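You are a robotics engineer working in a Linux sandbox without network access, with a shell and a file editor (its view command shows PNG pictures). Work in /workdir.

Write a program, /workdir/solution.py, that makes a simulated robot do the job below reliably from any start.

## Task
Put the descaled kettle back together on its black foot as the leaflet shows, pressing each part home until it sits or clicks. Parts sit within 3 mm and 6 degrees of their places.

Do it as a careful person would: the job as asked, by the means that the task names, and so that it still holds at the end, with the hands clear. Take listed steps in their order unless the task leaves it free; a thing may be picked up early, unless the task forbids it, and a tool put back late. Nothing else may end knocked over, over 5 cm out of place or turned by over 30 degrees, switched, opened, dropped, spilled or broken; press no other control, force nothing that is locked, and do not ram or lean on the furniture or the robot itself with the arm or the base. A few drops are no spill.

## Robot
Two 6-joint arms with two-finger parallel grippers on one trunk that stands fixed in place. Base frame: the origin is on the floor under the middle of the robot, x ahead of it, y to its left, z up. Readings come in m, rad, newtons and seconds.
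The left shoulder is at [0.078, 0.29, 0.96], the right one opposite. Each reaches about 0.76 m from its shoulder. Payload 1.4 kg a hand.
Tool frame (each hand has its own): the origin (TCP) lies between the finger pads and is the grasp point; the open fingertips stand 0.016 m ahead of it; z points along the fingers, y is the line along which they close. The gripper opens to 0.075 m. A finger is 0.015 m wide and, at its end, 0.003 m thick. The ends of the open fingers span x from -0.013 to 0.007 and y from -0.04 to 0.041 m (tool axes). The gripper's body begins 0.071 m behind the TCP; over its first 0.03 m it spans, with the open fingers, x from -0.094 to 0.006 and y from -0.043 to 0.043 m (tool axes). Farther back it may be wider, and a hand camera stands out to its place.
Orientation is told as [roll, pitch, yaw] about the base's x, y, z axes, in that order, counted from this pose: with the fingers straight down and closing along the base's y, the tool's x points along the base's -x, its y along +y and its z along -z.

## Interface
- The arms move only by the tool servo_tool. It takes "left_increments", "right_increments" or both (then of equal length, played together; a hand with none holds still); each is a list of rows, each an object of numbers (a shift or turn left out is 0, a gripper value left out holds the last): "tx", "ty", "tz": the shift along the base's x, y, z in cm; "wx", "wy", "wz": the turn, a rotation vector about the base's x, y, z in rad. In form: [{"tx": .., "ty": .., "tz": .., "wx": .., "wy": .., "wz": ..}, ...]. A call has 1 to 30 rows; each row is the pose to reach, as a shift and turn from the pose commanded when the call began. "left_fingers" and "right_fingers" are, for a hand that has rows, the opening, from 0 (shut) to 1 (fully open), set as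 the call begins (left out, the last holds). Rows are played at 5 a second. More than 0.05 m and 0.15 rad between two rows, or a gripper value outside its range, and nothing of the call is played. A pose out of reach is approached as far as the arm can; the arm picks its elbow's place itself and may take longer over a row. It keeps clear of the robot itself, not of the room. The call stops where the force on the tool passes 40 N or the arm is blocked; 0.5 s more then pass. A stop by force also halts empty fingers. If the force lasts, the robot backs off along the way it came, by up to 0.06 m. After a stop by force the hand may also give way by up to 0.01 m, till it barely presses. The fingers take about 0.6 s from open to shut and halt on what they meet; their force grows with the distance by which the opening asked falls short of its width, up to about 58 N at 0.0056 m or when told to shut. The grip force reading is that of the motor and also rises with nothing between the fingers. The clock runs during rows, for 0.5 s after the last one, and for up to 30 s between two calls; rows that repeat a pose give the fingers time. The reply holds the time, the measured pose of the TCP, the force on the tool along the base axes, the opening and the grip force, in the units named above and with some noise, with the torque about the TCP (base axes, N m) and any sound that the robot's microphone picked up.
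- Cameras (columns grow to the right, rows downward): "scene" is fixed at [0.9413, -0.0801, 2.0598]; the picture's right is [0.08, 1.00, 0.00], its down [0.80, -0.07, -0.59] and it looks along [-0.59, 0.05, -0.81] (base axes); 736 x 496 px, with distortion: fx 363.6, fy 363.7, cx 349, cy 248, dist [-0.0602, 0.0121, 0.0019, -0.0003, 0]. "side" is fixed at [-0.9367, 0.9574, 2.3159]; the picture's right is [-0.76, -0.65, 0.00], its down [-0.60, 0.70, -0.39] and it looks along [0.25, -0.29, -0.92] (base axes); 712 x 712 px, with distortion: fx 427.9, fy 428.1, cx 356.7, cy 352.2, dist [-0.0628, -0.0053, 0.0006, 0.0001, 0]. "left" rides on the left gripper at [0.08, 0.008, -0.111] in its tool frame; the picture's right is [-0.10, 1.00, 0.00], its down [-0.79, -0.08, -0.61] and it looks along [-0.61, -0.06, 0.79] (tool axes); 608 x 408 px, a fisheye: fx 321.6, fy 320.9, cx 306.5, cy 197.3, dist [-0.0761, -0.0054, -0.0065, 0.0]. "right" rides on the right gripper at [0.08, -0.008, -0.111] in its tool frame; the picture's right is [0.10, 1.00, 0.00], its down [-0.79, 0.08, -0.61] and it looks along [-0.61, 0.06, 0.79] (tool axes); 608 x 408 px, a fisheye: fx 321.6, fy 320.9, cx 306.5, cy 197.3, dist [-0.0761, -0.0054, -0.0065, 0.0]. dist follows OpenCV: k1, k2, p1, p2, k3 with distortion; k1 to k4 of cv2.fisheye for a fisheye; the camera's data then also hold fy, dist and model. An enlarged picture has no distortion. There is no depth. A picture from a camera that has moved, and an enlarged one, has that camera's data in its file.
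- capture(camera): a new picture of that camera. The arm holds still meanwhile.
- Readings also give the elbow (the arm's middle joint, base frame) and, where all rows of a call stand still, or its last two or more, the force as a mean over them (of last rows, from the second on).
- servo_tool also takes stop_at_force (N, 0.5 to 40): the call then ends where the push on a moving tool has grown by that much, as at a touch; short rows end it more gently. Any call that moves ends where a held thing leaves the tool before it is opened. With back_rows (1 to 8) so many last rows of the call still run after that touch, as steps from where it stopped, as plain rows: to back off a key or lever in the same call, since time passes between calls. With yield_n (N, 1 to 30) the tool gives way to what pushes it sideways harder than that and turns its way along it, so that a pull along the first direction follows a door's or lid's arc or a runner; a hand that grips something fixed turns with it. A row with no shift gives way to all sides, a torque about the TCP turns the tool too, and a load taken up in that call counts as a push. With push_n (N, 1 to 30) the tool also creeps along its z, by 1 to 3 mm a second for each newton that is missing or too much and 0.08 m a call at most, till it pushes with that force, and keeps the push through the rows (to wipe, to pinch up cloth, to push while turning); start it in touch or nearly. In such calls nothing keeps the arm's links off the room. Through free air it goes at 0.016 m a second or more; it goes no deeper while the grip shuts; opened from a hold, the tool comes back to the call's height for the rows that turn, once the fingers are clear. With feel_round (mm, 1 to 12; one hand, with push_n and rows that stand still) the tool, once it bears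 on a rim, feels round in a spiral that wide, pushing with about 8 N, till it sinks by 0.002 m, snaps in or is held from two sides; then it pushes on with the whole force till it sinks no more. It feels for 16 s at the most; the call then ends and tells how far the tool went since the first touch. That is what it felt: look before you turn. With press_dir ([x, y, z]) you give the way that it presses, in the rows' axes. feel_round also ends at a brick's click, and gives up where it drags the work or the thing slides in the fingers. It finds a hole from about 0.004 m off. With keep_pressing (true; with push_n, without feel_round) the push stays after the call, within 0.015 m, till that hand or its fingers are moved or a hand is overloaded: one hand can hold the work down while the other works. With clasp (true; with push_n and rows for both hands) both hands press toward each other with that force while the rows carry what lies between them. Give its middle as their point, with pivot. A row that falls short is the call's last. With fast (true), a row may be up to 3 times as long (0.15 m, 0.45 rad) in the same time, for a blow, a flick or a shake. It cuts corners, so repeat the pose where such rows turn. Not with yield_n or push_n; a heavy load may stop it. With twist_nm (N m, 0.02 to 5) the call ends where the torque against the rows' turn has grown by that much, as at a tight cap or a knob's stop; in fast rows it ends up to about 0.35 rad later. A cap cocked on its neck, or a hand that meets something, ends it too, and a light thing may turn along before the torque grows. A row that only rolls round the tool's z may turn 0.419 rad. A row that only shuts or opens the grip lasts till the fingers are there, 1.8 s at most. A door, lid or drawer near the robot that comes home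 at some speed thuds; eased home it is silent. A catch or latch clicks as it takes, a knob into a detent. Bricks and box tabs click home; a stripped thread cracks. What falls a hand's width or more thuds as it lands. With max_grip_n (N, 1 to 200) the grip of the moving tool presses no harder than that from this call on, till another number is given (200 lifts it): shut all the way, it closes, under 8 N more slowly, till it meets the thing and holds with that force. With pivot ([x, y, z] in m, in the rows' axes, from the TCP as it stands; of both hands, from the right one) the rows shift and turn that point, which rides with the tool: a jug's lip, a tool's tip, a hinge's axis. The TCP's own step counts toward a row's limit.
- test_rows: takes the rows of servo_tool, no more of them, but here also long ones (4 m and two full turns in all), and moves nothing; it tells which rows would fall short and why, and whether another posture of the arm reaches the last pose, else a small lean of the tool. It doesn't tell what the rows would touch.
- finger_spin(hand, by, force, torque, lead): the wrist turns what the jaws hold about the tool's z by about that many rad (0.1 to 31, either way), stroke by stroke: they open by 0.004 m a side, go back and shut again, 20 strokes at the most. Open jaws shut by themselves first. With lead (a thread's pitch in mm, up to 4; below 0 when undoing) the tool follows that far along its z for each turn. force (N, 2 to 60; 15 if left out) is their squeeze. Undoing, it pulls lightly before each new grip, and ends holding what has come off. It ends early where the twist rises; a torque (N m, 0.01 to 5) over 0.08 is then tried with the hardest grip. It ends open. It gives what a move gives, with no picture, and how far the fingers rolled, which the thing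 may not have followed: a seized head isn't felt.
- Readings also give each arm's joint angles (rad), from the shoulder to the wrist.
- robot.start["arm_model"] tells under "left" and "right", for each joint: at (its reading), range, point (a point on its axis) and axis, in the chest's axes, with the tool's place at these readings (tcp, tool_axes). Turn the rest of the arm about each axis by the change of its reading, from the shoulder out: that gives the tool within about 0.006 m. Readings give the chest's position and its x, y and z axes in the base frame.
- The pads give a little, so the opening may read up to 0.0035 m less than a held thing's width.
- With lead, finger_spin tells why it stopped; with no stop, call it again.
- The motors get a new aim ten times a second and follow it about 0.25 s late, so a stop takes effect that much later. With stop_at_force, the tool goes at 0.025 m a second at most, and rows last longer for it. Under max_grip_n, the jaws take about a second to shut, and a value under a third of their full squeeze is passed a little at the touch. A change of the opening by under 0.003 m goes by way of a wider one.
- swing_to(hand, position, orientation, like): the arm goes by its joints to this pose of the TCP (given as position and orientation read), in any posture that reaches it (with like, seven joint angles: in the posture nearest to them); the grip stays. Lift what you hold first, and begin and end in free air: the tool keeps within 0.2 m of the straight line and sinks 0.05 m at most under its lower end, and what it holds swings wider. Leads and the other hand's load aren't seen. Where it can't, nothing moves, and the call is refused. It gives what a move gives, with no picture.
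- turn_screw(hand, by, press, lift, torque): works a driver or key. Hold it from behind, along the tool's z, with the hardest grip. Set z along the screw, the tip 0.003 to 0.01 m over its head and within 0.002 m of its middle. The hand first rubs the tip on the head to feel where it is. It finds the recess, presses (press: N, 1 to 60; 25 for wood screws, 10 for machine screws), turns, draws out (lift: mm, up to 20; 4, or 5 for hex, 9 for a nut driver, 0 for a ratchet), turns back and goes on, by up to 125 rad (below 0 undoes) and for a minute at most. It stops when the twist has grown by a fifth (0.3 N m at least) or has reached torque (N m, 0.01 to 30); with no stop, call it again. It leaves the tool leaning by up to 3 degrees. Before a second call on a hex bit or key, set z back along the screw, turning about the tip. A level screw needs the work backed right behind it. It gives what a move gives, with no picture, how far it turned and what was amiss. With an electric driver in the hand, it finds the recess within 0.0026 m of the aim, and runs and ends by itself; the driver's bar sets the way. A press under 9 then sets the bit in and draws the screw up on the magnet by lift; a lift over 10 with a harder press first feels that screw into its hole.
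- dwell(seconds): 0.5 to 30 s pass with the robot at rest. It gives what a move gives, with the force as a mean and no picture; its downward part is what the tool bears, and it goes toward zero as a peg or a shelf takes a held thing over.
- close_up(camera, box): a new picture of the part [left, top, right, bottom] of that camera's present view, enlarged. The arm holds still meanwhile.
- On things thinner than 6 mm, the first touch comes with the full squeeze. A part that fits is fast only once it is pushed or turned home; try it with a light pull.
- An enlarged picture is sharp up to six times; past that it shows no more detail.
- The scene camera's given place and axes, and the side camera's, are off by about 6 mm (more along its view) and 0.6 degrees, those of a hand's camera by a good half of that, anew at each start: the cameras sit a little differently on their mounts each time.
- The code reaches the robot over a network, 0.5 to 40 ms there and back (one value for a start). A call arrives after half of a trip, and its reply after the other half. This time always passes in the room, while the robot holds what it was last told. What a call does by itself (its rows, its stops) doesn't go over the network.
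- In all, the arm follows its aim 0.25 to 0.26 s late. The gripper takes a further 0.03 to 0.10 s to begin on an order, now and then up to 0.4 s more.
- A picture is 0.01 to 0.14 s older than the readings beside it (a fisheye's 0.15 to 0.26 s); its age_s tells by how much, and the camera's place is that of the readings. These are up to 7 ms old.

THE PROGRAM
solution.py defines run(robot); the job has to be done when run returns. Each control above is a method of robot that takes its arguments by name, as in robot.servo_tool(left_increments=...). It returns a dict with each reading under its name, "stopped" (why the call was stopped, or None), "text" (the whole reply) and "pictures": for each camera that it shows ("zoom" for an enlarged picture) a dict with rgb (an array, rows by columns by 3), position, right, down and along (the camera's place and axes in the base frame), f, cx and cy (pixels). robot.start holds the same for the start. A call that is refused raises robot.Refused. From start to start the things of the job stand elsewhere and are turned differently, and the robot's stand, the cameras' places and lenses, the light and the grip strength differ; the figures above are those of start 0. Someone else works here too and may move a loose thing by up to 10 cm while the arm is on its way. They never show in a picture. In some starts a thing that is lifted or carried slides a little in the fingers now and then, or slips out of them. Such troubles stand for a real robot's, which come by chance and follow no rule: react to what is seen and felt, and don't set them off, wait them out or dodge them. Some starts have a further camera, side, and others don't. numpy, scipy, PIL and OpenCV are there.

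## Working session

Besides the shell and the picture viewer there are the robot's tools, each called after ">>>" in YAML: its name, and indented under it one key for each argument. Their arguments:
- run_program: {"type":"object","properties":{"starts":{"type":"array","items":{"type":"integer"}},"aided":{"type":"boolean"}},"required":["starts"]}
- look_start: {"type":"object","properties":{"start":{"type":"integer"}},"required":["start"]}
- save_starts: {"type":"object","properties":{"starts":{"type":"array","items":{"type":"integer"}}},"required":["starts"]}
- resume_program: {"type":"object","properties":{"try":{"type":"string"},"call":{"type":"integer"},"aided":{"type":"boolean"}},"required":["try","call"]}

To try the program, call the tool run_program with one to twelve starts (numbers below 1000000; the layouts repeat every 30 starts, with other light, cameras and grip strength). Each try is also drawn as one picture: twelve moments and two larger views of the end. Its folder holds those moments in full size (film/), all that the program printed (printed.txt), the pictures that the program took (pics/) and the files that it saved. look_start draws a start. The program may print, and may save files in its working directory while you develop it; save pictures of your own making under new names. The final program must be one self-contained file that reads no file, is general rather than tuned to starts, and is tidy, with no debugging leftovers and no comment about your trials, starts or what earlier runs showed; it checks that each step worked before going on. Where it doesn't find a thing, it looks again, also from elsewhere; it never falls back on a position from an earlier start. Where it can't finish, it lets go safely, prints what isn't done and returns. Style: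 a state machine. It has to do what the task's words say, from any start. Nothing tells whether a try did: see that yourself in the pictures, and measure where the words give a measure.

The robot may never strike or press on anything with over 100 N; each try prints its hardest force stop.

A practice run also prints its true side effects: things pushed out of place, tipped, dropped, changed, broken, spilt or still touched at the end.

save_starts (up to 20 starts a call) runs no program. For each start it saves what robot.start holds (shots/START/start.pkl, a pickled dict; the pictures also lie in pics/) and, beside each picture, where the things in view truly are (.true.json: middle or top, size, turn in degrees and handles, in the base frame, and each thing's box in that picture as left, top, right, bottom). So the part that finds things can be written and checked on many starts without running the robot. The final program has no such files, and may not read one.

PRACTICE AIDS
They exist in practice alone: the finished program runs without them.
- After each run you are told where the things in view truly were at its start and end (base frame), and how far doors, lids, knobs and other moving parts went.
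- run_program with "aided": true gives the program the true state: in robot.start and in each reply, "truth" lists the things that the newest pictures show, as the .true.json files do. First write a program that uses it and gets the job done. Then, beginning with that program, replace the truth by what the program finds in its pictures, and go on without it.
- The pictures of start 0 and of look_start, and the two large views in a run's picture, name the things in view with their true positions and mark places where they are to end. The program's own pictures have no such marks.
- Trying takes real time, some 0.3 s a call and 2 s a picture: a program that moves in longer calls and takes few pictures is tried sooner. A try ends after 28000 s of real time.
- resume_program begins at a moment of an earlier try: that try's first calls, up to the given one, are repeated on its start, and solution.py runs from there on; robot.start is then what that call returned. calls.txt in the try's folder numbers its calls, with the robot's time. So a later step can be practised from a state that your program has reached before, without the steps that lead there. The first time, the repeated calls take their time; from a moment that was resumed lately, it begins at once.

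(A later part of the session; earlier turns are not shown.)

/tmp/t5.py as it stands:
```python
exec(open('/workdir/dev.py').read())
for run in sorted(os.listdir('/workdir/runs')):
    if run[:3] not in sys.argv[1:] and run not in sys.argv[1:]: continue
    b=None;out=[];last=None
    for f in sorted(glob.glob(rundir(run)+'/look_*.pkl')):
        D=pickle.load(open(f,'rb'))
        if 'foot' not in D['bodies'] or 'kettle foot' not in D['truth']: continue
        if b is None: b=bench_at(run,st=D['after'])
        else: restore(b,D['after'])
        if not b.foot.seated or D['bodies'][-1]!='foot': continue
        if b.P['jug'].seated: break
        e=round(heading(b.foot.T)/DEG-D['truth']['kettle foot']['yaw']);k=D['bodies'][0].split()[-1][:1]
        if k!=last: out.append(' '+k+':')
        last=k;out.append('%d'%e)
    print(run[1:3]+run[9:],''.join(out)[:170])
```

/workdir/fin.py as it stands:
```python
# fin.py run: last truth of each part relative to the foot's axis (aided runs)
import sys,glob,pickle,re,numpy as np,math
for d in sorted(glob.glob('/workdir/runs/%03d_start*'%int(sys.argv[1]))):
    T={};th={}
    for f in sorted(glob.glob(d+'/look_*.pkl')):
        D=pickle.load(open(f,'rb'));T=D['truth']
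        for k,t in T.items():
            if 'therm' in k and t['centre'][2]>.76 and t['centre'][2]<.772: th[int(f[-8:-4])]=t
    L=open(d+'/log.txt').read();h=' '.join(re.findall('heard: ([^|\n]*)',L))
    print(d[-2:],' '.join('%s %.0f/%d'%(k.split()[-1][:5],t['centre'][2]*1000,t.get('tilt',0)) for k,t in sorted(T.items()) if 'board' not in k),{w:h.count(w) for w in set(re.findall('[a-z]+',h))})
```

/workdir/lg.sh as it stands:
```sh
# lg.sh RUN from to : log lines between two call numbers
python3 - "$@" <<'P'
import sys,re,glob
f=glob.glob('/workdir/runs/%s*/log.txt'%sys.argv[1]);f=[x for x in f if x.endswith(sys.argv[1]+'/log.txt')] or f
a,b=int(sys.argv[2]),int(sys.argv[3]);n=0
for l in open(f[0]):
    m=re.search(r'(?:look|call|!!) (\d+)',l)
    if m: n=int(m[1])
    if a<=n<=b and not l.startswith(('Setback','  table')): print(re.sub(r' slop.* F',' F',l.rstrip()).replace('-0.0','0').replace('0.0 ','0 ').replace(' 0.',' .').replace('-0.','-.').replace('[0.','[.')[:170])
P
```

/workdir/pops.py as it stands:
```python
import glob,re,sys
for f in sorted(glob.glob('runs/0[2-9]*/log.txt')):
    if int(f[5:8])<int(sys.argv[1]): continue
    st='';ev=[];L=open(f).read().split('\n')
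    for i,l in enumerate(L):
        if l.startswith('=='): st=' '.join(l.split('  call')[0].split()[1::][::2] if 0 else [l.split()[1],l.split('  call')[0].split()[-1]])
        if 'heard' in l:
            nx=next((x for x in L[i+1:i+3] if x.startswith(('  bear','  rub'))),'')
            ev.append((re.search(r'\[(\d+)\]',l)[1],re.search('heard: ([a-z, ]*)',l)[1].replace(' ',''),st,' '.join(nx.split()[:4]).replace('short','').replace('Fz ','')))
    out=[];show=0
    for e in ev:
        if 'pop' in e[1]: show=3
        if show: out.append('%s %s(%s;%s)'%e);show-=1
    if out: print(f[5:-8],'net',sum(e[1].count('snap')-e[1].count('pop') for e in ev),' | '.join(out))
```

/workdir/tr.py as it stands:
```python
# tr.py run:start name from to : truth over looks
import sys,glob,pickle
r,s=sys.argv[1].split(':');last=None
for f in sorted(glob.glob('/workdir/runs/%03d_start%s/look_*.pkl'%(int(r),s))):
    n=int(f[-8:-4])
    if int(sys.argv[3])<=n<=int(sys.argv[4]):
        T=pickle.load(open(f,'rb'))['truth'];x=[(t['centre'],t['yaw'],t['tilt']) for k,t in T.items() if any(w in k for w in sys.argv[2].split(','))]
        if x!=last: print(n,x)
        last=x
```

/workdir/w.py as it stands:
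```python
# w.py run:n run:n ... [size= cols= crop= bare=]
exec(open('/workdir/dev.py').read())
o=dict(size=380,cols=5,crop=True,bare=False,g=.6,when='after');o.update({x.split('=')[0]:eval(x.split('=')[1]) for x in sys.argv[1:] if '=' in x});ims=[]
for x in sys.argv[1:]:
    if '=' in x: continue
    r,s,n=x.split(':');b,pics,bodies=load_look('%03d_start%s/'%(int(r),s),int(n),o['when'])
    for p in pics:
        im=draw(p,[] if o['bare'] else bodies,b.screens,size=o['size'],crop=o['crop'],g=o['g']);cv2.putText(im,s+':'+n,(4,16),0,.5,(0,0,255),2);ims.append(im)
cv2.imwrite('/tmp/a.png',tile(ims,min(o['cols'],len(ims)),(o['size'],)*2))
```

>>> run_program:
  starts: [70,71,72,73,74,75,76,77,78,79]
  aided: true

```text
start 70: the program ran to its end; ended at 1713 s after 823 calls; force stops 0; side effects: none; picture: runs/033_start70/film.png
truly, at the start (base frame, m): kettle foot middle [0.502, 0.055, 0.765], turned -171.0 degrees; control block middle [0.338, -0.028, 0.747], turned 83.0 degrees; heating plate middle [0.307, 0.161, 0.757], turned 59.0 degrees; seal ring middle [0.354, 0.415, 0.757], turned 18.0 degrees; limescale filter middle [0.234, 0.028, 0.744], turned 45.0 degrees; steam pipe middle [0.438, -0.165, 0.783], turned -90.0 degrees; water gauge middle [0.418, -0.225, 0.796], turned -90.0 degrees; thermostat middle [0.245, -0.041, 0.749], turned 140.0 degrees; thermostat middle [0.226, -0.332, 0.749], turned -83.0 degrees; steel jug middle [0.592, 0.442, 0.81], turned 23.0 degrees; kettle handle middle [0.326, -0.36, 0.761], turned 115.0 degrees; switch block middle [0.529, -0.105, 0.75], turned -129.0 degrees; pilot lens middle [0.3, 0.068, 0.749], turned -161.0 degrees; rocker cap middle [0.364, -0.439, 0.748], turned -96.0 degrees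; dished lid middle [0.512, -0.349, 0.763], turned 114.0 degrees; lid knob middle [0.245, -0.254, 0.756], turned 115.0 degrees
truly, at the end (base frame, m): kettle foot middle [0.386, 0.0, 0.765], turned 68.0 degrees; control block middle [0.378, -0.02, 0.759], turned 68.0 degrees; heating plate middle [0.378, -0.019, 0.79], turned 86.0 degrees; seal ring middle [0.377, -0.019, 0.789], turned -19.0 degrees; water gauge middle [0.442, -0.046, 0.843], turned -127.0 degrees; steel jug middle [0.397, -0.002, 0.84], turned 68.0 degrees; kettle handle middle [0.41, 0.057, 0.841], turned 68.0 degrees; switch block middle [0.41, 0.059, 0.902], turned 67.0 degrees; pilot lens middle [0.405, 0.047, 0.914], turned -167.0 degrees; rocker cap middle [0.414, 0.067, 0.913], turned 69.0 degrees; dished lid middle [0.378, -0.02, 0.91], turned 155.0 degrees; lid knob middle [0.378, -0.02, 0.922], turned 51.0 degrees; teakettle parts board middle [0.413, -0.265, 0.762], turned -90.0 degrees; teakettle parts board middle [0.47, 0.327, 0.744], turned -96.0 degrees
The kettle is together.

start 71: the program ran to its end; ended at 1199 s after 681 calls; force stops 0; side effects: none; picture: runs/033_start71/film.png
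truly, at the start (base frame, m): kettle foot middle [0.589, -0.063, 0.765], turned 67.0 degrees; control block middle [0.329, -0.568, 0.752], turned -157.0 degrees; heating plate middle [0.34, 0.038, 0.758], turned -76.0 degrees; seal ring middle [0.392, 0.218, 0.757], turned 88.0 degrees; limescale filter middle [0.369, -0.194, 0.744], turned 93.0 degrees; steam pipe middle [0.507, -0.303, 0.783], turned -89.0 degrees; water gauge middle [0.488, -0.364, 0.796], turned -89.0 degrees; thermostat middle [0.311, -0.102, 0.749], turned -62.0 degrees; thermostat middle [0.485, -0.429, 0.757], turned 86.0 degrees; steel jug middle [0.585, 0.275, 0.81], turned -159.0 degrees; kettle handle middle [0.413, -0.349, 0.761], turned 78.0 degrees; switch block middle [0.458, -0.079, 0.75], turned 142.0 degrees; pilot lens middle [0.325, -0.152, 0.749], turned -105.0 degrees; rocker cap middle [0.336, -0.397, 0.756], turned -116.0 degrees; dished lid middle [0.534, -0.57, 0.76], turned -108.0 degrees; lid knob middle [0.433, -0.216, 0.75], turned 94.0 degrees
truly, at the end (base frame, m): kettle foot middle [0.424, 0.191, 0.773], turned 101.0 degrees; control block middle [0.428, 0.17, 0.767], turned -79.0 degrees; heating plate middle [0.428, 0.169, 0.798], turned 111.0 degrees; seal ring middle [0.429, 0.17, 0.797], turned 103.0 degrees; limescale filter middle [0.369, -0.194, 0.744], turned 93.0 degrees; steam pipe middle [0.507, -0.303, 0.783], turned -89.0 degrees; water gauge middle [0.488, -0.364, 0.796], turned -89.0 degrees; steel jug middle [0.435, 0.195, 0.848], turned 100.0 degrees; kettle handle middle [0.413, -0.349, 0.761], turned 78.0 degrees; switch block middle [0.48, 0.331, 0.758], turned 140.0 degrees; pilot lens middle [0.325, -0.152, 0.749], turned -105.0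 degrees; rocker cap middle [0.336, -0.397, 0.756], turned -116.0 degrees; dished lid middle [0.534, -0.57, 0.76], turned -108.0 degrees; lid knob middle [0.433, -0.216, 0.75], turned 94.0 degrees; teakettle parts board middle [0.484, -0.404, 0.762], turned -89.0 degrees
!! 556 the foot is not where it was thought to be < put_in put_in _enter _see see
!! 601 the foot is nowhere to be seen < seek run
!! 636 the foot is nowhere to be seen < seek run
!! 671 the foot is nowhere to be seen < seek run
Not done: jug, steam pipe, limescale filter, water gauge, handle, switch block, rocker cap, pilot lens, lid, knob.

start 72: the program ran to its end; ended at 1784 s after 882 calls; force stops 0; side effects: none; picture: runs/033_start72/film.png
truly, at the start (base frame, m): kettle foot middle [0.586, 0.022, 0.765], turned -14.0 degrees; control block middle [0.448, -0.497, 0.747], turned 48.0 degrees; heating plate middle [0.636, 0.182, 0.761], turned -69.0 degrees; seal ring middle [0.41, 0.42, 0.757], turned -126.0 degrees; limescale filter middle [0.418, 0.016, 0.744], turned -144.0 degrees; steam pipe middle [0.538, -0.215, 0.783], turned -90.0 degrees; water gauge middle [0.518, -0.275, 0.796], turned -90.0 degrees; thermostat middle [0.374, -0.058, 0.749], turned -48.0 degrees; thermostat middle [0.341, -0.464, 0.749], turned -48.0 degrees; steel jug middle [0.661, 0.434, 0.807], turned 101.0 degrees; kettle handle middle [0.453, -0.372, 0.761], turned -53.0 degrees; switch block middle [0.356, -0.136, 0.75], turned 4.0 degrees; pilot lens middle [0.492, -0.082, 0.749], turned 94.0 degrees; rocker cap middle [0.554, -0.147, 0.748], turned -16.0 degrees; dished lid middle [0.622, -0.419, 0.763], turned 165.0 degrees; lid knob middle [0.363, -0.232, 0.758],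 turned -36.0 degrees
truly, at the end (base frame, m): kettle foot middle [0.397, 0.005, 0.765], turned 68.0 degrees; control block middle [0.39, -0.015, 0.759], turned 67.0 degrees; heating plate middle [0.39, -0.014, 0.79], turned -106.0 degrees; seal ring middle [0.389, -0.015, 0.789], turned -168.0 degrees; steam pipe middle [0.404, 0.021, 0.856], turned -36.0 degrees; water gauge middle [0.454, -0.041, 0.843], turned -126.0 degrees; steel jug middle [0.408, 0.003, 0.84], turned 68.0 degrees; kettle handle middle [0.42, 0.062, 0.841], turned 68.0 degrees; switch block middle [0.421, 0.064, 0.902], turned 69.0 degrees; pilot lens middle [0.416, 0.052, 0.914], turned 91.0 degrees; rocker cap middle [0.424, 0.072, 0.913], turned 69.0 degrees; dished lid middle [0.39, -0.015, 0.91], turned -143.0 degrees; lid knob middle [0.39, -0.015, 0.922], turned -53.0 degrees
!! 60 the first thermostat lies otherwise than was thought < take take _check_place
!! 141 the control block lies otherwise than was thought < take take _check_place
The kettle is together.

start 73: the program ran to its end; ended at 1821 s after 893 calls; force stops 0; side effects: none; picture: runs/033_start73/film.png
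truly, at the start (base frame, m): kettle foot middle [0.484, 0.005, 0.765], turned 93.0 degrees; control block middle [0.391, -0.189, 0.747], turned 125.0 degrees; heating plate middle [0.335, 0.139, 0.761], turned -105.0 degrees; seal ring middle [0.543, 0.378, 0.756], turned -27.0 degrees; limescale filter middle [0.277, -0.047, 0.744], turned 118.0 degrees; steam pipe middle [0.438, -0.265, 0.783], turned -90.0 degrees; water gauge middle [0.418, -0.325, 0.796], turned -90.0 degrees; thermostat middle [0.552, -0.415, 0.757], turned -62.0 degrees; thermostat middle [0.519, -0.491, 0.757], turned -89.0 degrees; steel jug middle [0.593, 0.201, 0.809], turned -99.0 degrees; kettle handle middle [0.363, -0.294, 0.773], turned -51.0 degrees; switch block middle [0.386, -0.098, 0.75], turned -118.0 degrees; pilot lens middle [0.277, -0.119, 0.749], turned 130.0 degrees; rocker cap middle [0.409, -0.411, 0.756], turned 66.0 degrees; dished lid middle [0.404, -0.518, 0.761], turned -96.0 degrees; lid knob middle [0.26, -0.488, 0.758], turned 168.0 degrees
truly, at the end (base frame, m): kettle foot middle [0.382, -0.005, 0.765], turned 67.0 degrees; control block middle [0.373, -0.025, 0.759], turned 67.0 degrees; heating plate middle [0.373, -0.024, 0.79], turned 25.0 degrees; seal ring middle [0.374, -0.025, 0.789], turned -82.0 degrees; limescale filter middle [0.359, -0.057, 0.864], turned 68.0 degrees; steam pipe middle [0.389, 0.01, 0.856], turned 21.0 degrees; water gauge middle [0.438, -0.052, 0.843], turned -113.0 degrees; thermostat middle [0.386, -0.03, 0.767], turned 9.0 degrees; thermostat middle [0.36, -0.019, 0.767], turned -9.0 degrees; steel jug middle [0.393, -0.007, 0.84], turned 67.0 degrees; kettle handle middle [0.406, 0.052, 0.841], turned 67.0 degrees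; switch block middle [0.407, 0.054, 0.902], turned 67.0 degrees; pilot lens middle [0.402, 0.042, 0.914], turned 60.0 degrees; rocker cap middle [0.41, 0.062, 0.913], turned 68.0 degrees; dished lid middle [0.373, -0.024, 0.91], turned -43.0 degrees; lid knob middle [0.373, -0.024, 0.922], turned -37.0 degrees
!! 198 the second thermostat has slid in the fingers < take take _see_held _check_hold
!! 515 the handle lies otherwise than was thought < take take _check_place
!! 521 the handle is not where it was thought to be < take take _see_around _see_lying
!! 537 the handle is not where it was thought to be < take take
!! 550 the handle lies otherwise than was thought < take take _check_place
!! 560 the handle lies otherwise than was thought < take take _check_place
The kettle is together.

start 74: the program ran to its end; ended at 1814 s after 924 calls; force stops 0; side effects: none; picture: runs/033_start74/film.png
truly, at the start (base frame, m): kettle foot middle [0.385, -0.037, 0.765], turned -76.0 degrees; control block middle [0.295, -0.191, 0.747], turned 81.0 degrees; heating plate middle [0.591, 0.017, 0.753], turned 125.0 degrees; seal ring middle [0.324, 0.249, 0.757], turned -20.0 degrees; limescale filter middle [0.288, -0.582, 0.744], turned -164.0 degrees; steam pipe middle [0.438, -0.265, 0.783], turned -90.0 degrees; water gauge middle [0.418, -0.325, 0.796], turned -90.0 degrees; thermostat middle [0.256, -0.349, 0.757], turned -12.0 degrees; thermostat middle [0.583, -0.23, 0.749], turned -45.0 degrees; steel jug middle [0.525, 0.241, 0.81], turned 162.0 degrees; kettle handle middle [0.253, -0.444, 0.76], turned -124.0 degrees; switch block middle [0.351, -0.559, 0.75], turned -6.0 degrees; pilot lens middle [0.391, -0.15, 0.749], turned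 99.0 degrees; rocker cap middle [0.26, -0.091, 0.748], turned -72.0 degrees; dished lid middle [0.468, -0.527, 0.76], turned 66.0 degrees; lid knob middle [0.318, -0.336, 0.758], turned 39.0 degrees
truly, at the end (base frame, m): kettle foot middle [0.389, 0.003, 0.765], turned 67.0 degrees; control block middle [0.381, -0.017, 0.759], turned 67.0 degrees; heating plate middle [0.381, -0.018, 0.79], turned 89.0 degrees; seal ring middle [0.381, -0.016, 0.789], turned 37.0 degrees; limescale filter middle [0.367, -0.05, 0.864], turned 67.0 degrees; water gauge middle [0.444, -0.044, 0.843], turned -113.0 degrees; steel jug middle [0.4, 0.0, 0.84], turned 67.0 degrees; kettle handle middle [0.413, 0.059, 0.841], turned 68.0 degrees; switch block middle [0.414, 0.061, 0.902], turned 67.0 degrees; pilot lens middle [0.409, 0.049, 0.914], turned 93.0 degrees; rocker cap middle [0.417, 0.07, 0.913], turned -112.0 degrees; dished lid middle [0.381, -0.017, 0.91], turned 162.0 degrees; lid knob middle [0.381, -0.017, 0.922], turned 155.0 degrees; teakettle parts board middle [0.413, -0.365, 0.762], turned -90.0 degrees; teakettle parts board middle [0.433, 0.279, 0.744], turned -106.0 degrees
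!! 527 the handle has slid in the fingers < set_down set_down _see_held _check_hold
The kettle is together.

start 75: the program ran to its end; ended at 1936 s after 958 calls; force stops 0; side effects: none; picture: runs/033_start75/film.png
truly, at the start (base frame, m): kettle foot middle [0.522, 0.131, 0.765], turned -101.0 degrees; control block middle [0.307, -0.328, 0.755], turned 59.0 degrees; heating plate middle [0.327, 0.153, 0.753], turned -90.0 degrees; seal ring middle [0.369, 0.338, 0.757], turned 57.0 degrees; limescale filter middle [0.368, -0.109, 0.752], turned -55.0 degrees; steam pipe middle [0.488, -0.115, 0.783], turned -90.0 degrees; water gauge middle [0.468, -0.175, 0.796], turned -90.0 degrees; thermostat middle [0.408, -0.346, 0.757], turned -56.0 degrees; thermostat middle [0.641, -0.265, 0.749], turned 93.0 degrees; steel jug middle [0.58, 0.433, 0.81], turned -112.0 degrees; kettle handle middle [0.28, -0.22, 0.756], turned -84.0 degrees; switch block middle [0.313, -0.038, 0.75], turned -42.0 degrees; pilot lens middle [0.348, 0.039, 0.749], turned -52.0 degrees; rocker cap middle [0.402, -0.408, 0.748], turned 178.0 degrees; dished lid middle [0.548, -0.27, 0.763], turned -90.0 degrees; lid knob middle [0.444, -0.006, 0.75], turned -57.0 degrees
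truly, at the end (base frame, m): kettle foot middle [0.428, 0.014, 0.765], turned 70.0 degrees; control block middle [0.42, -0.006, 0.759], turned 70.0 degrees; heating plate middle [0.421, -0.006, 0.79], turned -155.0 degrees; seal ring middle [0.42, -0.006, 0.789], turned 57.0 degrees; limescale filter middle [0.408, -0.039, 0.864], turned 70.0 degrees; water gauge middle [0.487, -0.03, 0.843], turned -125.0 degrees; steel jug middle [0.439, 0.012, 0.84], turned 70.0 degrees; kettle handle middle [0.449, 0.072, 0.841], turned 71.0 degrees; switch block middle [0.449, 0.074, 0.902], turned 70.0 degrees; pilot lens middle [0.445, 0.062, 0.914], turned 50.0 degrees; rocker cap middle [0.452, 0.082, 0.913], turned -109.0 degrees; dished lid middle [0.421, -0.006, 0.91], turned -54.0 degrees; lid knob middle [0.421, -0.006, 0.922], turned 168.0 degrees; teakettle parts board middle [0.463, -0.215, 0.762], turned -90.0 degrees; teakettle parts board middle [0.496, 0.408, 0.744], turned -79.0 degrees
The kettle is together.

start 76: the program ran to its end; ended at 2158 s after 1141 calls; force stops 0; side effects: none; picture: runs/033_start76/film.png
truly, at the start (base frame, m): kettle foot middle [0.497, 0.012, 0.765], turned -89.0 degrees; control block middle [0.437, -0.542, 0.747], turned 47.0 degrees; heating plate middle [0.31, 0.12, 0.757], turned 34.0 degrees; seal ring middle [0.344, 0.357, 0.757], turned -47.0 degrees; limescale filter middle [0.463, -0.425, 0.752], turned 177.0 degrees; steam pipe middle [0.488, -0.215, 0.783], turned -90.0 degrees; water gauge middle [0.468, -0.275, 0.796], turned -90.0 degrees; thermostat middle [0.322, -0.059, 0.749], turned 108.0 degrees; thermostat middle [0.449, -0.474, 0.749], turned 12.0 degrees; steel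 jug middle [0.632, 0.295, 0.81], turned -4.0 degrees; kettle handle middle [0.569, -0.171, 0.758], turned 100.0 degrees; switch block middle [0.402, -0.102, 0.75], turned -9.0 degrees; pilot lens middle [0.324, -0.327, 0.757], turned 29.0 degrees; rocker cap middle [0.363, -0.251, 0.756], turned 88.0 degrees; dished lid middle [0.548, -0.37, 0.763], turned -90.0 degrees; lid knob middle [0.595, -0.031, 0.75], turned -29.0 degrees
truly, at the end (base frame, m): kettle foot middle [0.386, 0.006, 0.765], turned 71.0 degrees; heating plate middle [0.378, -0.013, 0.79], turned 43.0 degrees; seal ring middle [0.379, -0.013, 0.789], turned -18.0 degrees; limescale filter middle [0.367, -0.047, 0.864], turned 71.0 degrees; steam pipe middle [0.391, 0.023, 0.856], turned -3.0 degrees; water gauge middle [0.444, -0.036, 0.843], turned -109.0 degrees; steel jug middle [0.397, 0.005, 0.84], turned 71.0 degrees; kettle handle middle [0.406, 0.065, 0.841], turned 71.0 degrees; switch block middle [0.406, 0.067, 0.902], turned 72.0 degrees; pilot lens middle [0.402, 0.055, 0.914], turned 178.0 degrees; rocker cap middle [0.409, 0.075, 0.913], turned 72.0 degrees; dished lid middle [0.379, -0.014, 0.909], turned -47.0 degrees; lid knob middle [0.379, -0.014, 0.921], turned -3.0 degrees; teakettle parts board middle [0.463, -0.315, 0.762], turned -90.0 degrees; teakettle parts board middle [0.467, 0.303, 0.744], turned -91.0 degrees
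!! 98 the left arm was stopped: stopped in row 20 (left hand): the held thing left the tool; the commanded pose is now the measured one < set_down set
!! 723 the handle lies otherwise than was thought < take take _check_place
!! 907 the rocker cap lies otherwise than was thought < take take _check_place
The kettle is together.

start 77: the program ran to its end; ended at 1735 s after 888 calls; force stops 0; side effects: none; picture: runs/033_start77/film.png
truly, at the start (base frame, m): kettle foot middle [0.546, -0.102, 0.765], turned 85.0 degrees; control block middle [0.376, -0.352, 0.755], turned 175.0 degrees; heating plate middle [0.495, 0.159, 0.761], turned -159.0 degrees; seal ring middle [0.331, 0.339, 0.757], turned 100.0 degrees; limescale filter middle [0.452, -0.058, 0.744], turned 156.0 degrees; steam pipe middle [0.488, -0.265, 0.783], turned -90.0 degrees; water gauge middle [0.468, -0.325, 0.796], turned -90.0 degrees; thermostat middle [0.343, -0.584, 0.749], turned -4.0 degrees; thermostat middle [0.413, -0.51, 0.749], turned -114.0 degrees; steel jug middle [0.668, 0.178, 0.806], turned 76.0 degrees; kettle handle middle [0.328, -0.206, 0.753], turned 115.0 degrees; switch block middle [0.312, -0.407, 0.758], turned -81.0 degrees; rocker cap middle [0.318, -0.148, 0.748], turned 109.0 degrees; dished lid middle [0.564, -0.407, 0.763], turned -178.0 degrees; lid knob middle [0.442, -0.206, 0.75], turned -174.0 degrees; teakettle parts board middle [0.457, 0.241, 0.744], turned -92.0 degrees
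truly, at the end (base frame, m): kettle foot middle [0.392, 0.004, 0.765], turned 68.0 degrees; control block middle [0.383, -0.016, 0.759], turned 68.0 degrees; heating plate middle [0.383, -0.016, 0.79], turned -15.0 degrees; seal ring middle [0.384, -0.016, 0.789], turned -12.0 degrees; limescale filter middle [0.371, -0.049, 0.864], turned 69.0 degrees; water gauge middle [0.449, -0.041, 0.843], turned -81.0 degrees; steel jug middle [0.403, 0.002, 0.84], turned 69.0 degrees; kettle handle middle [0.414, 0.061, 0.841], turned 69.0 degrees; switch block middle [0.415, 0.063, 0.902], turned 69.0 degrees; pilot lens middle [0.41, 0.051, 0.914], turned -136.0 degrees; rocker cap middle [0.418, 0.072, 0.914], turned 70.0 degrees; dished lid middle [0.384, -0.015, 0.91], turned -125.0 degrees; lid knob middle [0.384, -0.015, 0.922], turned 28.0 degrees; teakettle parts board middle [0.463, -0.365, 0.762], turned -90.0 degrees; teakettle parts board middle [0.457, 0.241, 0.744], turned -92.0 degrees
!! 177 the first thermostat has slid in the fingers < put_in bring _see _check_hold
The kettle is together.

start 78: the program ran to its end; ended at 1687 s after 862 calls; force stops 0; side effects: none; picture: runs/033_start78/film.png
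truly, at the start (base frame, m): kettle foot middle [0.308, 0.051, 0.765], turned 145.0 degrees; control block middle [0.249, -0.428, 0.754], turned 32.0 degrees; heating plate middle [0.482, 0.415, 0.761], turned 82.0 degrees; seal ring middle [0.329, 0.429, 0.757], turned -12.0 degrees; limescale filter middle [0.478, 0.007, 0.744], turned 21.0 degrees; steam pipe middle [0.438, -0.215, 0.783], turned -90.0 degrees; water gauge middle [0.418, -0.275, 0.796], turned -90.0 degrees; thermostat middle [0.544, -0.275, 0.757], turned 144.0 degrees; thermostat middle [0.506, -0.493, 0.749], turned 72.0 degrees; steel jug middle [0.588, 0.224, 0.809], turned -67.0 degrees; kettle handle middle [0.469, -0.157, 0.757], turned 29.0 degrees; switch block middle [0.302, -0.269, 0.758], turned 50.0 degrees; pilot lens middle [0.589, -0.245, 0.749], turned 0.0 degrees; rocker cap middle [0.346, -0.113, 0.748], turned -33.0 degrees; dished lid middle [0.498, -0.37, 0.763], turned -90.0 degrees; lid knob middle [0.319, -0.202, 0.758], turned 122.0 degrees
truly, at the end (base frame, m): kettle foot middle [0.387, 0.0, 0.765], turned 69.0 degrees; heating plate middle [0.38, -0.019, 0.79], turned -163.0 degrees; seal ring middle [0.38, -0.02, 0.789], turned -29.0 degrees; limescale filter middle [0.367, -0.053, 0.864], turned 69.0 degrees; steam pipe middle [0.393, 0.016, 0.856], turned 24.0 degrees; water gauge middle [0.445, -0.045, 0.843], turned -111.0 degrees; steel jug middle [0.398, -0.002, 0.84], turned 69.0 degrees; kettle handle middle [0.409, 0.058, 0.841], turned 69.0 degrees; switch block middle [0.41, 0.06, 0.902], turned 70.0 degrees; pilot lens middle [0.406, 0.047, 0.914], turned 60.0 degrees; rocker cap middle [0.413, 0.068, 0.913], turned -111.0 degrees; dished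 lid middle [0.38, -0.02, 0.91], turned -47.0 degrees; lid knob middle [0.38, -0.02, 0.922], turned -167.0 degrees; teakettle parts board middle [0.413, -0.315, 0.762], turned -90.0 degrees; teakettle parts board middle [0.416, 0.3, 0.744], turned -91.0 degrees
The kettle is together.

start 79: the program ran to its end; ended at 1730 s after 885 calls; force stops 0; side effects: none; picture: runs/033_start79/film.png
truly, at the start (base frame, m): kettle foot middle [0.487, -0.09, 0.765], turned 4.0 degrees; control block middle [0.427, -0.579, 0.747], turned -148.0 degrees; heating plate middle [0.411, 0.075, 0.759], turned 167.0 degrees; seal ring middle [0.433, 0.263, 0.757], turned -130.0 degrees; limescale filter middle [0.542, -0.478, 0.752], turned -171.0 degrees; steam pipe middle [0.538, -0.265, 0.783], turned -90.0 degrees; water gauge middle [0.518, -0.325, 0.796], turned -90.0 degrees; thermostat middle [0.642, -0.196, 0.749], turned 19.0 degrees; thermostat middle [0.319, -0.058, 0.749], turned -168.0 degrees; steel jug middle [0.619, 0.141, 0.81], turned -174.0 degrees; kettle handle middle [0.431, -0.332, 0.769], turned 68.0 degrees; switch block middle [0.468, -0.421, 0.758], turned -41.0 degrees; pilot lens middle [0.371, -0.044, 0.749], turned -58.0 degrees; rocker cap middle [0.346, -0.365, 0.748], turned 78.0 degrees; dished lid middle [0.631, -0.461, 0.763], turned -176.0 degrees; lid knob middle [0.616, -0.102, 0.75], turned -30.0 degrees
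truly, at the end (base frame, m): kettle foot middle [0.408, 0.0, 0.765], turned 67.0 degrees; control block middle [0.4, -0.02, 0.759], turned -113.0 degrees; heating plate middle [0.399, -0.02, 0.79], turned -160.0 degrees; seal ring middle [0.401, -0.02, 0.789], turned -134.0 degrees; limescale filter middle [0.386, -0.053, 0.864], turned 67.0 degrees; steam pipe middle [0.415, 0.015, 0.856], turned -23.0 degrees; water gauge middle [0.464, -0.047, 0.843], turned -113.0 degrees; thermostat middle [0.387, -0.014, 0.767], turned 72.0 degrees; steel jug middle [0.419, -0.002, 0.84], turned 68.0 degrees; kettle handle middle [0.432, 0.057, 0.841], turned 69.0 degrees; switch block middle [0.432, 0.059, 0.902], turned 69.0 degrees; pilot lens middle [0.428, 0.047, 0.914], turned -122.0 degrees; rocker cap middle [0.436, 0.067, 0.913], turned -111.0 degrees; dished lid middle [0.4, -0.02, 0.91], turned -123.0 degrees; lid knob middle [0.4, -0.02, 0.922], turned -9.0 degrees
The kettle is together.
```

```bash
cd /workdir; python3 fin.py 33 | sed 's/ tray 756.0//; s/ leafl 873.0//; s/\/0//g' && python3 pops.py 33; sh lg.sh 033_start71 505 580 | sed 's/  */ /g'; python3 tr.py 33:71 "kettle foot,steel jug" 480 600
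```

```text
70 block 759 lid 910 plate 790 foot 765 handl 841 knob 922 filte 864/1 lens 914 cap 913 ring 789 pipe 856 jug 840 block 902 therm 767 gauge 843 {'snap': 9}
71 block 932/4 lid 760/5 plate 963/4 foot 938/4 handl 761/89 knob 750 filte 744/67 lens 749 cap 756 ring 962/4 pipe 783 jug 1013/4 block 758 therm 941/4 gauge 796 {'snap': 3}
72 block 759 lid 910 plate 790 foot 765 handl 841 knob 922 filte 864/1 lens 914 cap 913 ring 789 pipe 856 jug 840 block 902 therm 767 gauge 843 {'pop': 1, 'snap': 10}
73 block 759 lid 910 plate 790 foot 765 handl 841 knob 922 filte 864 lens 914 cap 913 ring 789 pipe 856 jug 840 block 902 therm 767 gauge 843 {'snap': 9}
74 block 759 lid 910 plate 790 foot 765 handl 841 knob 922 filte 864/1 lens 914 cap 913 ring 789 pipe 856 jug 840 block 902 therm 767 gauge 843 {'pop': 2, 'snap': 11}
75 block 759 lid 910 plate 790 foot 765 handl 841 knob 922 filte 864/1 lens 914 cap 913 ring 789 pipe 856 jug 840 block 902 therm 767 gauge 843 {'pop': 2, 'snap': 11}
76 block 759 lid 909 plate 790 foot 765 handl 841 knob 921 filte 864/1 lens 914 cap 913 ring 789 pipe 856 jug 840 block 902 therm 767 gauge 843 {'pop': 1, 'snap': 10}
77 block 759 lid 910 plate 790 foot 765 handl 841 knob 922 filte 864/1 lens 914 cap 914 ring 789 pipe 856 jug 840 block 902 therm 767 gauge 843 {'snap': 9}
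78 block 759 lid 910 plate 790 foot 765 handl 841 knob 922 filte 864/1 lens 914 cap 913 ring 789 pipe 856 jug 840 block 902 therm 767 gauge 843 {'pop': 2, 'snap': 11}
79 block 759 lid 910 plate 790 foot 765 handl 841 knob 922 filte 864/1 lens 914 cap 913 ring 789 pipe 856 jug 840 block 902 therm 767 gauge 843 {'snap': 9}
033_start72 net 9 707 snap,pop(PRESS cap;bear 7: 12.0) | 747 snap(MEND lens;bear 6: 8.5) | 797 snap(PRESS lens;bear 4: 6.0)
033_start74 net 9 702 snap,pop(PRESS cap;bear 7: 11.2) | 709 pop(PRESS cap;bear 10: 14.6) | 726 snap(MEND lens;bear 4: 6.7) | 756 snap(MEND lens;bear 4: 7.7)
033_start75 net 9 782 snap,pop(PRESS cap;bear 10: 9.9) | 786 pop(PRESS cap;bear 12: 14.6) | 787 snap(PRESS cap;) | 797 snap(MEND lens;bear 4: 8.5)
033_start76 net 9 664 pop(PUT_IN filter;) | 665 snap(PUT_IN filter;) | 828 snap(PRESS handle;bear 4: 6.2)
033_start78 net 9 225 pop(PUT_IN thermostat;) | 233 snap(PRESS thermostat;bear 7: 11.0) | 374 snap(PUT_IN jug;bear 3: 2.3) | 687 snap,pop(PRESS cap;bear 7: 9.9) | 719 snap(MEND lens;bear 6: 11.3) | 761 snap(PRESS lens;bear 4: 6.6)
 look 508 g0/3 .78 .35 held d [-.1 -.2 0] [0 0 -.1] MISS [-.9 .8 14.8] [.4 .5 -.5] F 1.0
 bear 0: Fz 4.0 short [-.2 -.8 10.1]
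 look 511 g0/3 .78 .35 held d [.8 -1.5 -1.8] [.7 .8 -.4] MISS [-.8 .6 14.9] [.1 .7 .4] F 4.0
 look 514 g0/3 .78 .35 held d [0 .1 .1] [-.1 .1 0] MISS [-.9 .4 14.9] [.1 .6 .4] F .5
 look 519 g0/3 .78 .34 held d [0 .1 .0] [-.1 0 0] MISS [-.8 0 15.0] [.1 .3 .0] F -.9
 look 529 g0/3 .78 .37 held d [.1 .5 .3] [-.2 -.1 .2] MISS [-3.7 1.8 13.8] [.3 .1 .3] F -2.1
 look 539 g0/3 .78 .37 held d [.1 .4 .1] [-.1 0 .2] MISS [-3.8 1.6 13.7] [.3 0 .4] F .3
 look 549 g0/3 .78 .37 held d [.1 .2 .1] [0 0 .1] MISS [-3.5 1.4 13.4] [.2 -.1 .6] F .0
 [550] heard: snap
 bear 0: Fz .4 short [-3.4 .5 1.1]
 look 552 g0/3 .77 .31 held d [.1 .6 .2] [-.1 -.2 .3] MISS [-4.7 .5 5.5] [.2 .1 .4] F .4
 look 555 g0/3 .78 .19 held d [.2 1.6 .9] [-.5 -.3 .6] MISS [.7 5.8 6.7] [1.3 -1.6 -.6] F -5.4
 look 555 g0/11 .78 .19 held d [.2 1.6 .9] [-.5 -.3 .6] MISS [.7 5.8 6.7] [1.3 -1.6 -.6] F -5.4
!! 556 the foot is not where it was thought to be < put_in put_in _enter _see see
== RECOVER jug call 556 t 956 cpu 142 MB 286
 look 563 g0/2 .00 .85 .03 .00 free d [0 0 .0] [0 0 .0] F .6
 look 563 g0/2 .03 .02 .00 .00 free d [-.5 -.6 -.2] [-.1 .4 1.8] F .6
 look 563 g0/6 .03 .02 .00 .00 free d [-.5 -.6 -.2] [-.1 .4 1.8] F .6
 look 566 g0/2 .73 .87 .00 .78 free d [0 0 .0] [0 0 .0] F .7
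 look 566 g0/2 .02 .01 .00 .00 free d [0 1.5 0] [0 -.1 3.1] F .7
 look 566 g0/6 .02 .01 .00 .00 free d [0 1.5 0] [0 -.1 3.1] F .7
488 [([0.393, -0.011, 0.765], 67.0, 0), ([0.408, -0.012, 0.849], 70.0, 1)]
514 [([0.393, -0.011, 0.765], 67.0, 0), ([0.408, -0.012, 0.849], 71.0, 1)]
519 [([0.393, -0.011, 0.765], 67.0, 0), ([0.408, -0.013, 0.849], 70.0, 1)]
529 [([0.393, -0.011, 0.765], 66.0, 0), ([0.406, -0.012, 0.848], 66.0, 1)]
539 [([0.393, -0.011, 0.765], 66.0, 0), ([0.406, -0.012, 0.848], 66.0, 0)]
549 [([0.394, -0.011, 0.765], 66.0, 0), ([0.406, -0.012, 0.848], 66.0, 0)]
552 [([0.394, -0.01, 0.765], 65.0, 1), ([0.406, -0.013, 0.84], 64.0, 1)]
555 [([0.4, -0.004, 0.767], 64.0, 2), ([0.41, -0.008, 0.842], 64.0, 2)]
563 [([0.203, 0.326, 0.94], 172.0, 4), ([0.202, 0.332, 1.015], 171.0, 4)]
581 [([0.203, 0.326, 0.939], 172.0, 4), ([0.201, 0.333, 1.014], 171.0, 4)]
```

```bash
cd /workdir && python3 /tmp/t5.py 033; grep -n "^== \(PUT_IN\|PRESS\)" runs/033_start71/log.txt | cut -c1-50 | tr '\n' ';'; echo; sh lg.sh 033_start71 330 492 | grep "MISS\|==.*PUT" | sed 's/ \(held\|free\) d.*MISS//; s/  */ /g' | cut -c1-80
```

```text
3370  b:000011 t:1111111111 p:01111 r:111111 j:11111
3371  b:-1-100-1 t:00000-1-1-100-1-1 p:-1-1-1-1-1 r:-1-1-1-1-1 j:-1-1-10112222223223333333222-1-1-2-20
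3372  b:00001 t:111111111111 p:1111 r:0101 j:111111
3373  b:00111 t:111111111111 p:11111 r:0011 j:01111
3374  b:-10000 t:111111110100 p:00000 r:0000 j:-11000
3375  b:00000 t:0000000000001 p:0000 r:000010 j:00000
3376  b:0000 t:00000000000 p:00000 r:00000 j:0-10-10-10-10-10-11-10-11-9-9-12-12-12-12-11-11-11-11-11-11-8-8-8-8-3222
3377  b:0000000 t:00000000000000 p:0000 r:00000 j:0000000
3378  b:00000 t:000000000000 p:00000 r:0000 j:00000
3379  b:00000 t:-10000-1-1-1-1-100 p:-1-1-1-1 r:-10-1-1-1-1 j:0-1-10
41:== PUT_IN control block  call 150  t 296 cpu 50;50:== PRESS control block  call 172  t 341 cpu 57 ;59:== PUT_IN first thermostat  call 188  t 369 cpu;67:== PRESS first thermostat  call 214  t 412 cpu ;76:== PUT_IN second thermostat  call 231  t 444 cp;84:== PRESS second thermostat  call 252  t 484 cpu;97:== PUT_IN heating plate  call 279  t 534 cpu 82;105:== PRESS heating plate  call 303  t 574 cpu 87;114:== PUT_IN seal ring  call 318  t 602 cpu 90 MB;123:== PRESS seal ring  call 343  t 648 cpu 97 MB ;132:== PUT_IN jug  call 359  t 677 cpu 100 MB 286;
 look 330 g0/3 .90 .63 [1.0 -.8 10.0] [-.2 -.1 0] F -.1
 look 335 g0/3 .91 .64 [-.1 0 9.8] [-.1 .1 0] F -.2
 look 338 g0/3 .89 .66 [-.4 .7 2.7] [0 0 0] F 1.3
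 look 345 g0/4 .95 .65 [-.5 .6 .2] [.1 0 .0] F -1.4
== PUT_IN jug call 359 t 677 cpu 100 MB 286
 look 364 g0/3 .78 .55 [.7 .2 33.5] [0 -.5 -.2] F -.7
 look 364 g0/11 .78 .55 [.7 .2 33.5] [0 -.5 -.2] F -.7
 look 373 g0/3 .76 .47 [-.3 .6 14.7] [.2 -.1 .2] F -3.3
 look 378 g0/3 .72 .47 [-.7 -.2 16.0] [.1 0 .3] F -2.6
 look 385 g0/3 .77 .43 [-.7 .6 16.8] [.1 -.4 -1.7] F -1.7
 look 395 g0/3 .77 .43 [-.3 -.4 16.5] [-.2 0 -.5] F -.7
 look 398 g0/3 .78 .38 [-.4 -.6 12.6] [.7 1.0 .1] F 4.5
 look 401 g0/3 .79 .36 [.2 .7 14.5] [0 -.4 -.7] F 1.1
 look 404 g0/3 .78 .35 [0 1.0 15.0] [0 -.8 -1.0] F -3.9
 look 413 g0/3 .79 .36 [-.4 .6 15.6] [0 -.8 -.7] F -2.1
 look 416 g0/3 .79 .34 [-.8 .1 15.9] [-.2 -.3 .4] F -.1
 look 419 g0/3 .79 .35 [-1.0 -.2 15.8] [-.7 .3 .4] F 4.8
 look 422 g0/3 .79 .35 [-.9 -.1 15.8] [-.7 .4 .4] F 1.3
 look 432 g0/3 .78 .34 [-1.1 -.4 15.6] [.2 -.5 -.9] F -2.5
 look 442 g0/3 .80 .35 [-1.0 -.4 15.7] [.1 -.3 .4] F -1.6
 look 452 g0/3 .79 .35 [-1.1 -.7 15.9] [0 -.3 .3] F -.4
 look 462 g0/3 .80 .35 [-1.1 -.6 15.9] [0 -.2 -.9] F -.9
 look 465 g0/3 .79 .35 [-1.2 -.7 15.0] [.7 .7 .2] F 5.4
 look 468 g0/3 .79 .37 [-1.1 -1.0 15.0] [.7 .6 .3] F .4
 look 478 g0/3 .79 .36 [-1.0 -.4 15.3] [.3 .4 -.9] F .1
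 look 488 g0/3 .78 .35 [-1.2 .6 15.1] [.4 .5 -.3] F -.6
```

```bash
cd /workdir && python3 tr.py 33:71 "kettle foot,steel jug" 345 480; python3 w.py 33:71:364 33:71:416 cols=2 size=640 g=.45
```

```text
345 [([0.392, -0.011, 0.765], 67.0, 0), ([0.585, 0.275, 0.81], -159.0, 0)]
359 [([0.392, -0.011, 0.765], 67.0, 0), ([0.581, 0.274, 0.828], -161.0, 1)]
364 [([0.392, -0.011, 0.765], 67.0, 0), ([0.404, -0.013, 0.873], 67.0, 0)]
373 [([0.392, -0.011, 0.765], 67.0, 0), ([0.404, -0.013, 0.853], 67.0, 0)]
378 [([0.392, -0.011, 0.765], 67.0, 0), ([0.403, -0.013, 0.854], 67.0, 0)]
385 [([0.392, -0.011, 0.765], 67.0, 0), ([0.405, -0.013, 0.854], 66.0, 0)]
395 [([0.392, -0.011, 0.765], 67.0, 0), ([0.406, -0.013, 0.853], 68.0, 1)]
398 [([0.392, -0.011, 0.765], 67.0, 0), ([0.407, -0.014, 0.848], 69.0, 1)]
401 [([0.392, -0.011, 0.765], 67.0, 0), ([0.407, -0.012, 0.85], 69.0, 0)]
404 [([0.392, -0.011, 0.765], 67.0, 0), ([0.407, -0.012, 0.85], 68.0, 1)]
413 [([0.392, -0.011, 0.765], 67.0, 0), ([0.407, -0.012, 0.85], 69.0, 1)]
416 [([0.392, -0.011, 0.765], 67.0, 0), ([0.407, -0.012, 0.85], 70.0, 1)]
422 [([0.392, -0.011, 0.765], 67.0, 0), ([0.408, -0.012, 0.85], 70.0, 1)]
432 [([0.392, -0.011, 0.765], 67.0, 0), ([0.407, -0.013, 0.85], 70.0, 0)]
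465 [([0.392, -0.011, 0.765], 67.0, 0), ([0.408, -0.014, 0.849], 71.0, 1)]
478 [([0.393, -0.011, 0.765], 67.0, 0), ([0.408, -0.013, 0.849], 70.0, 1)]
```

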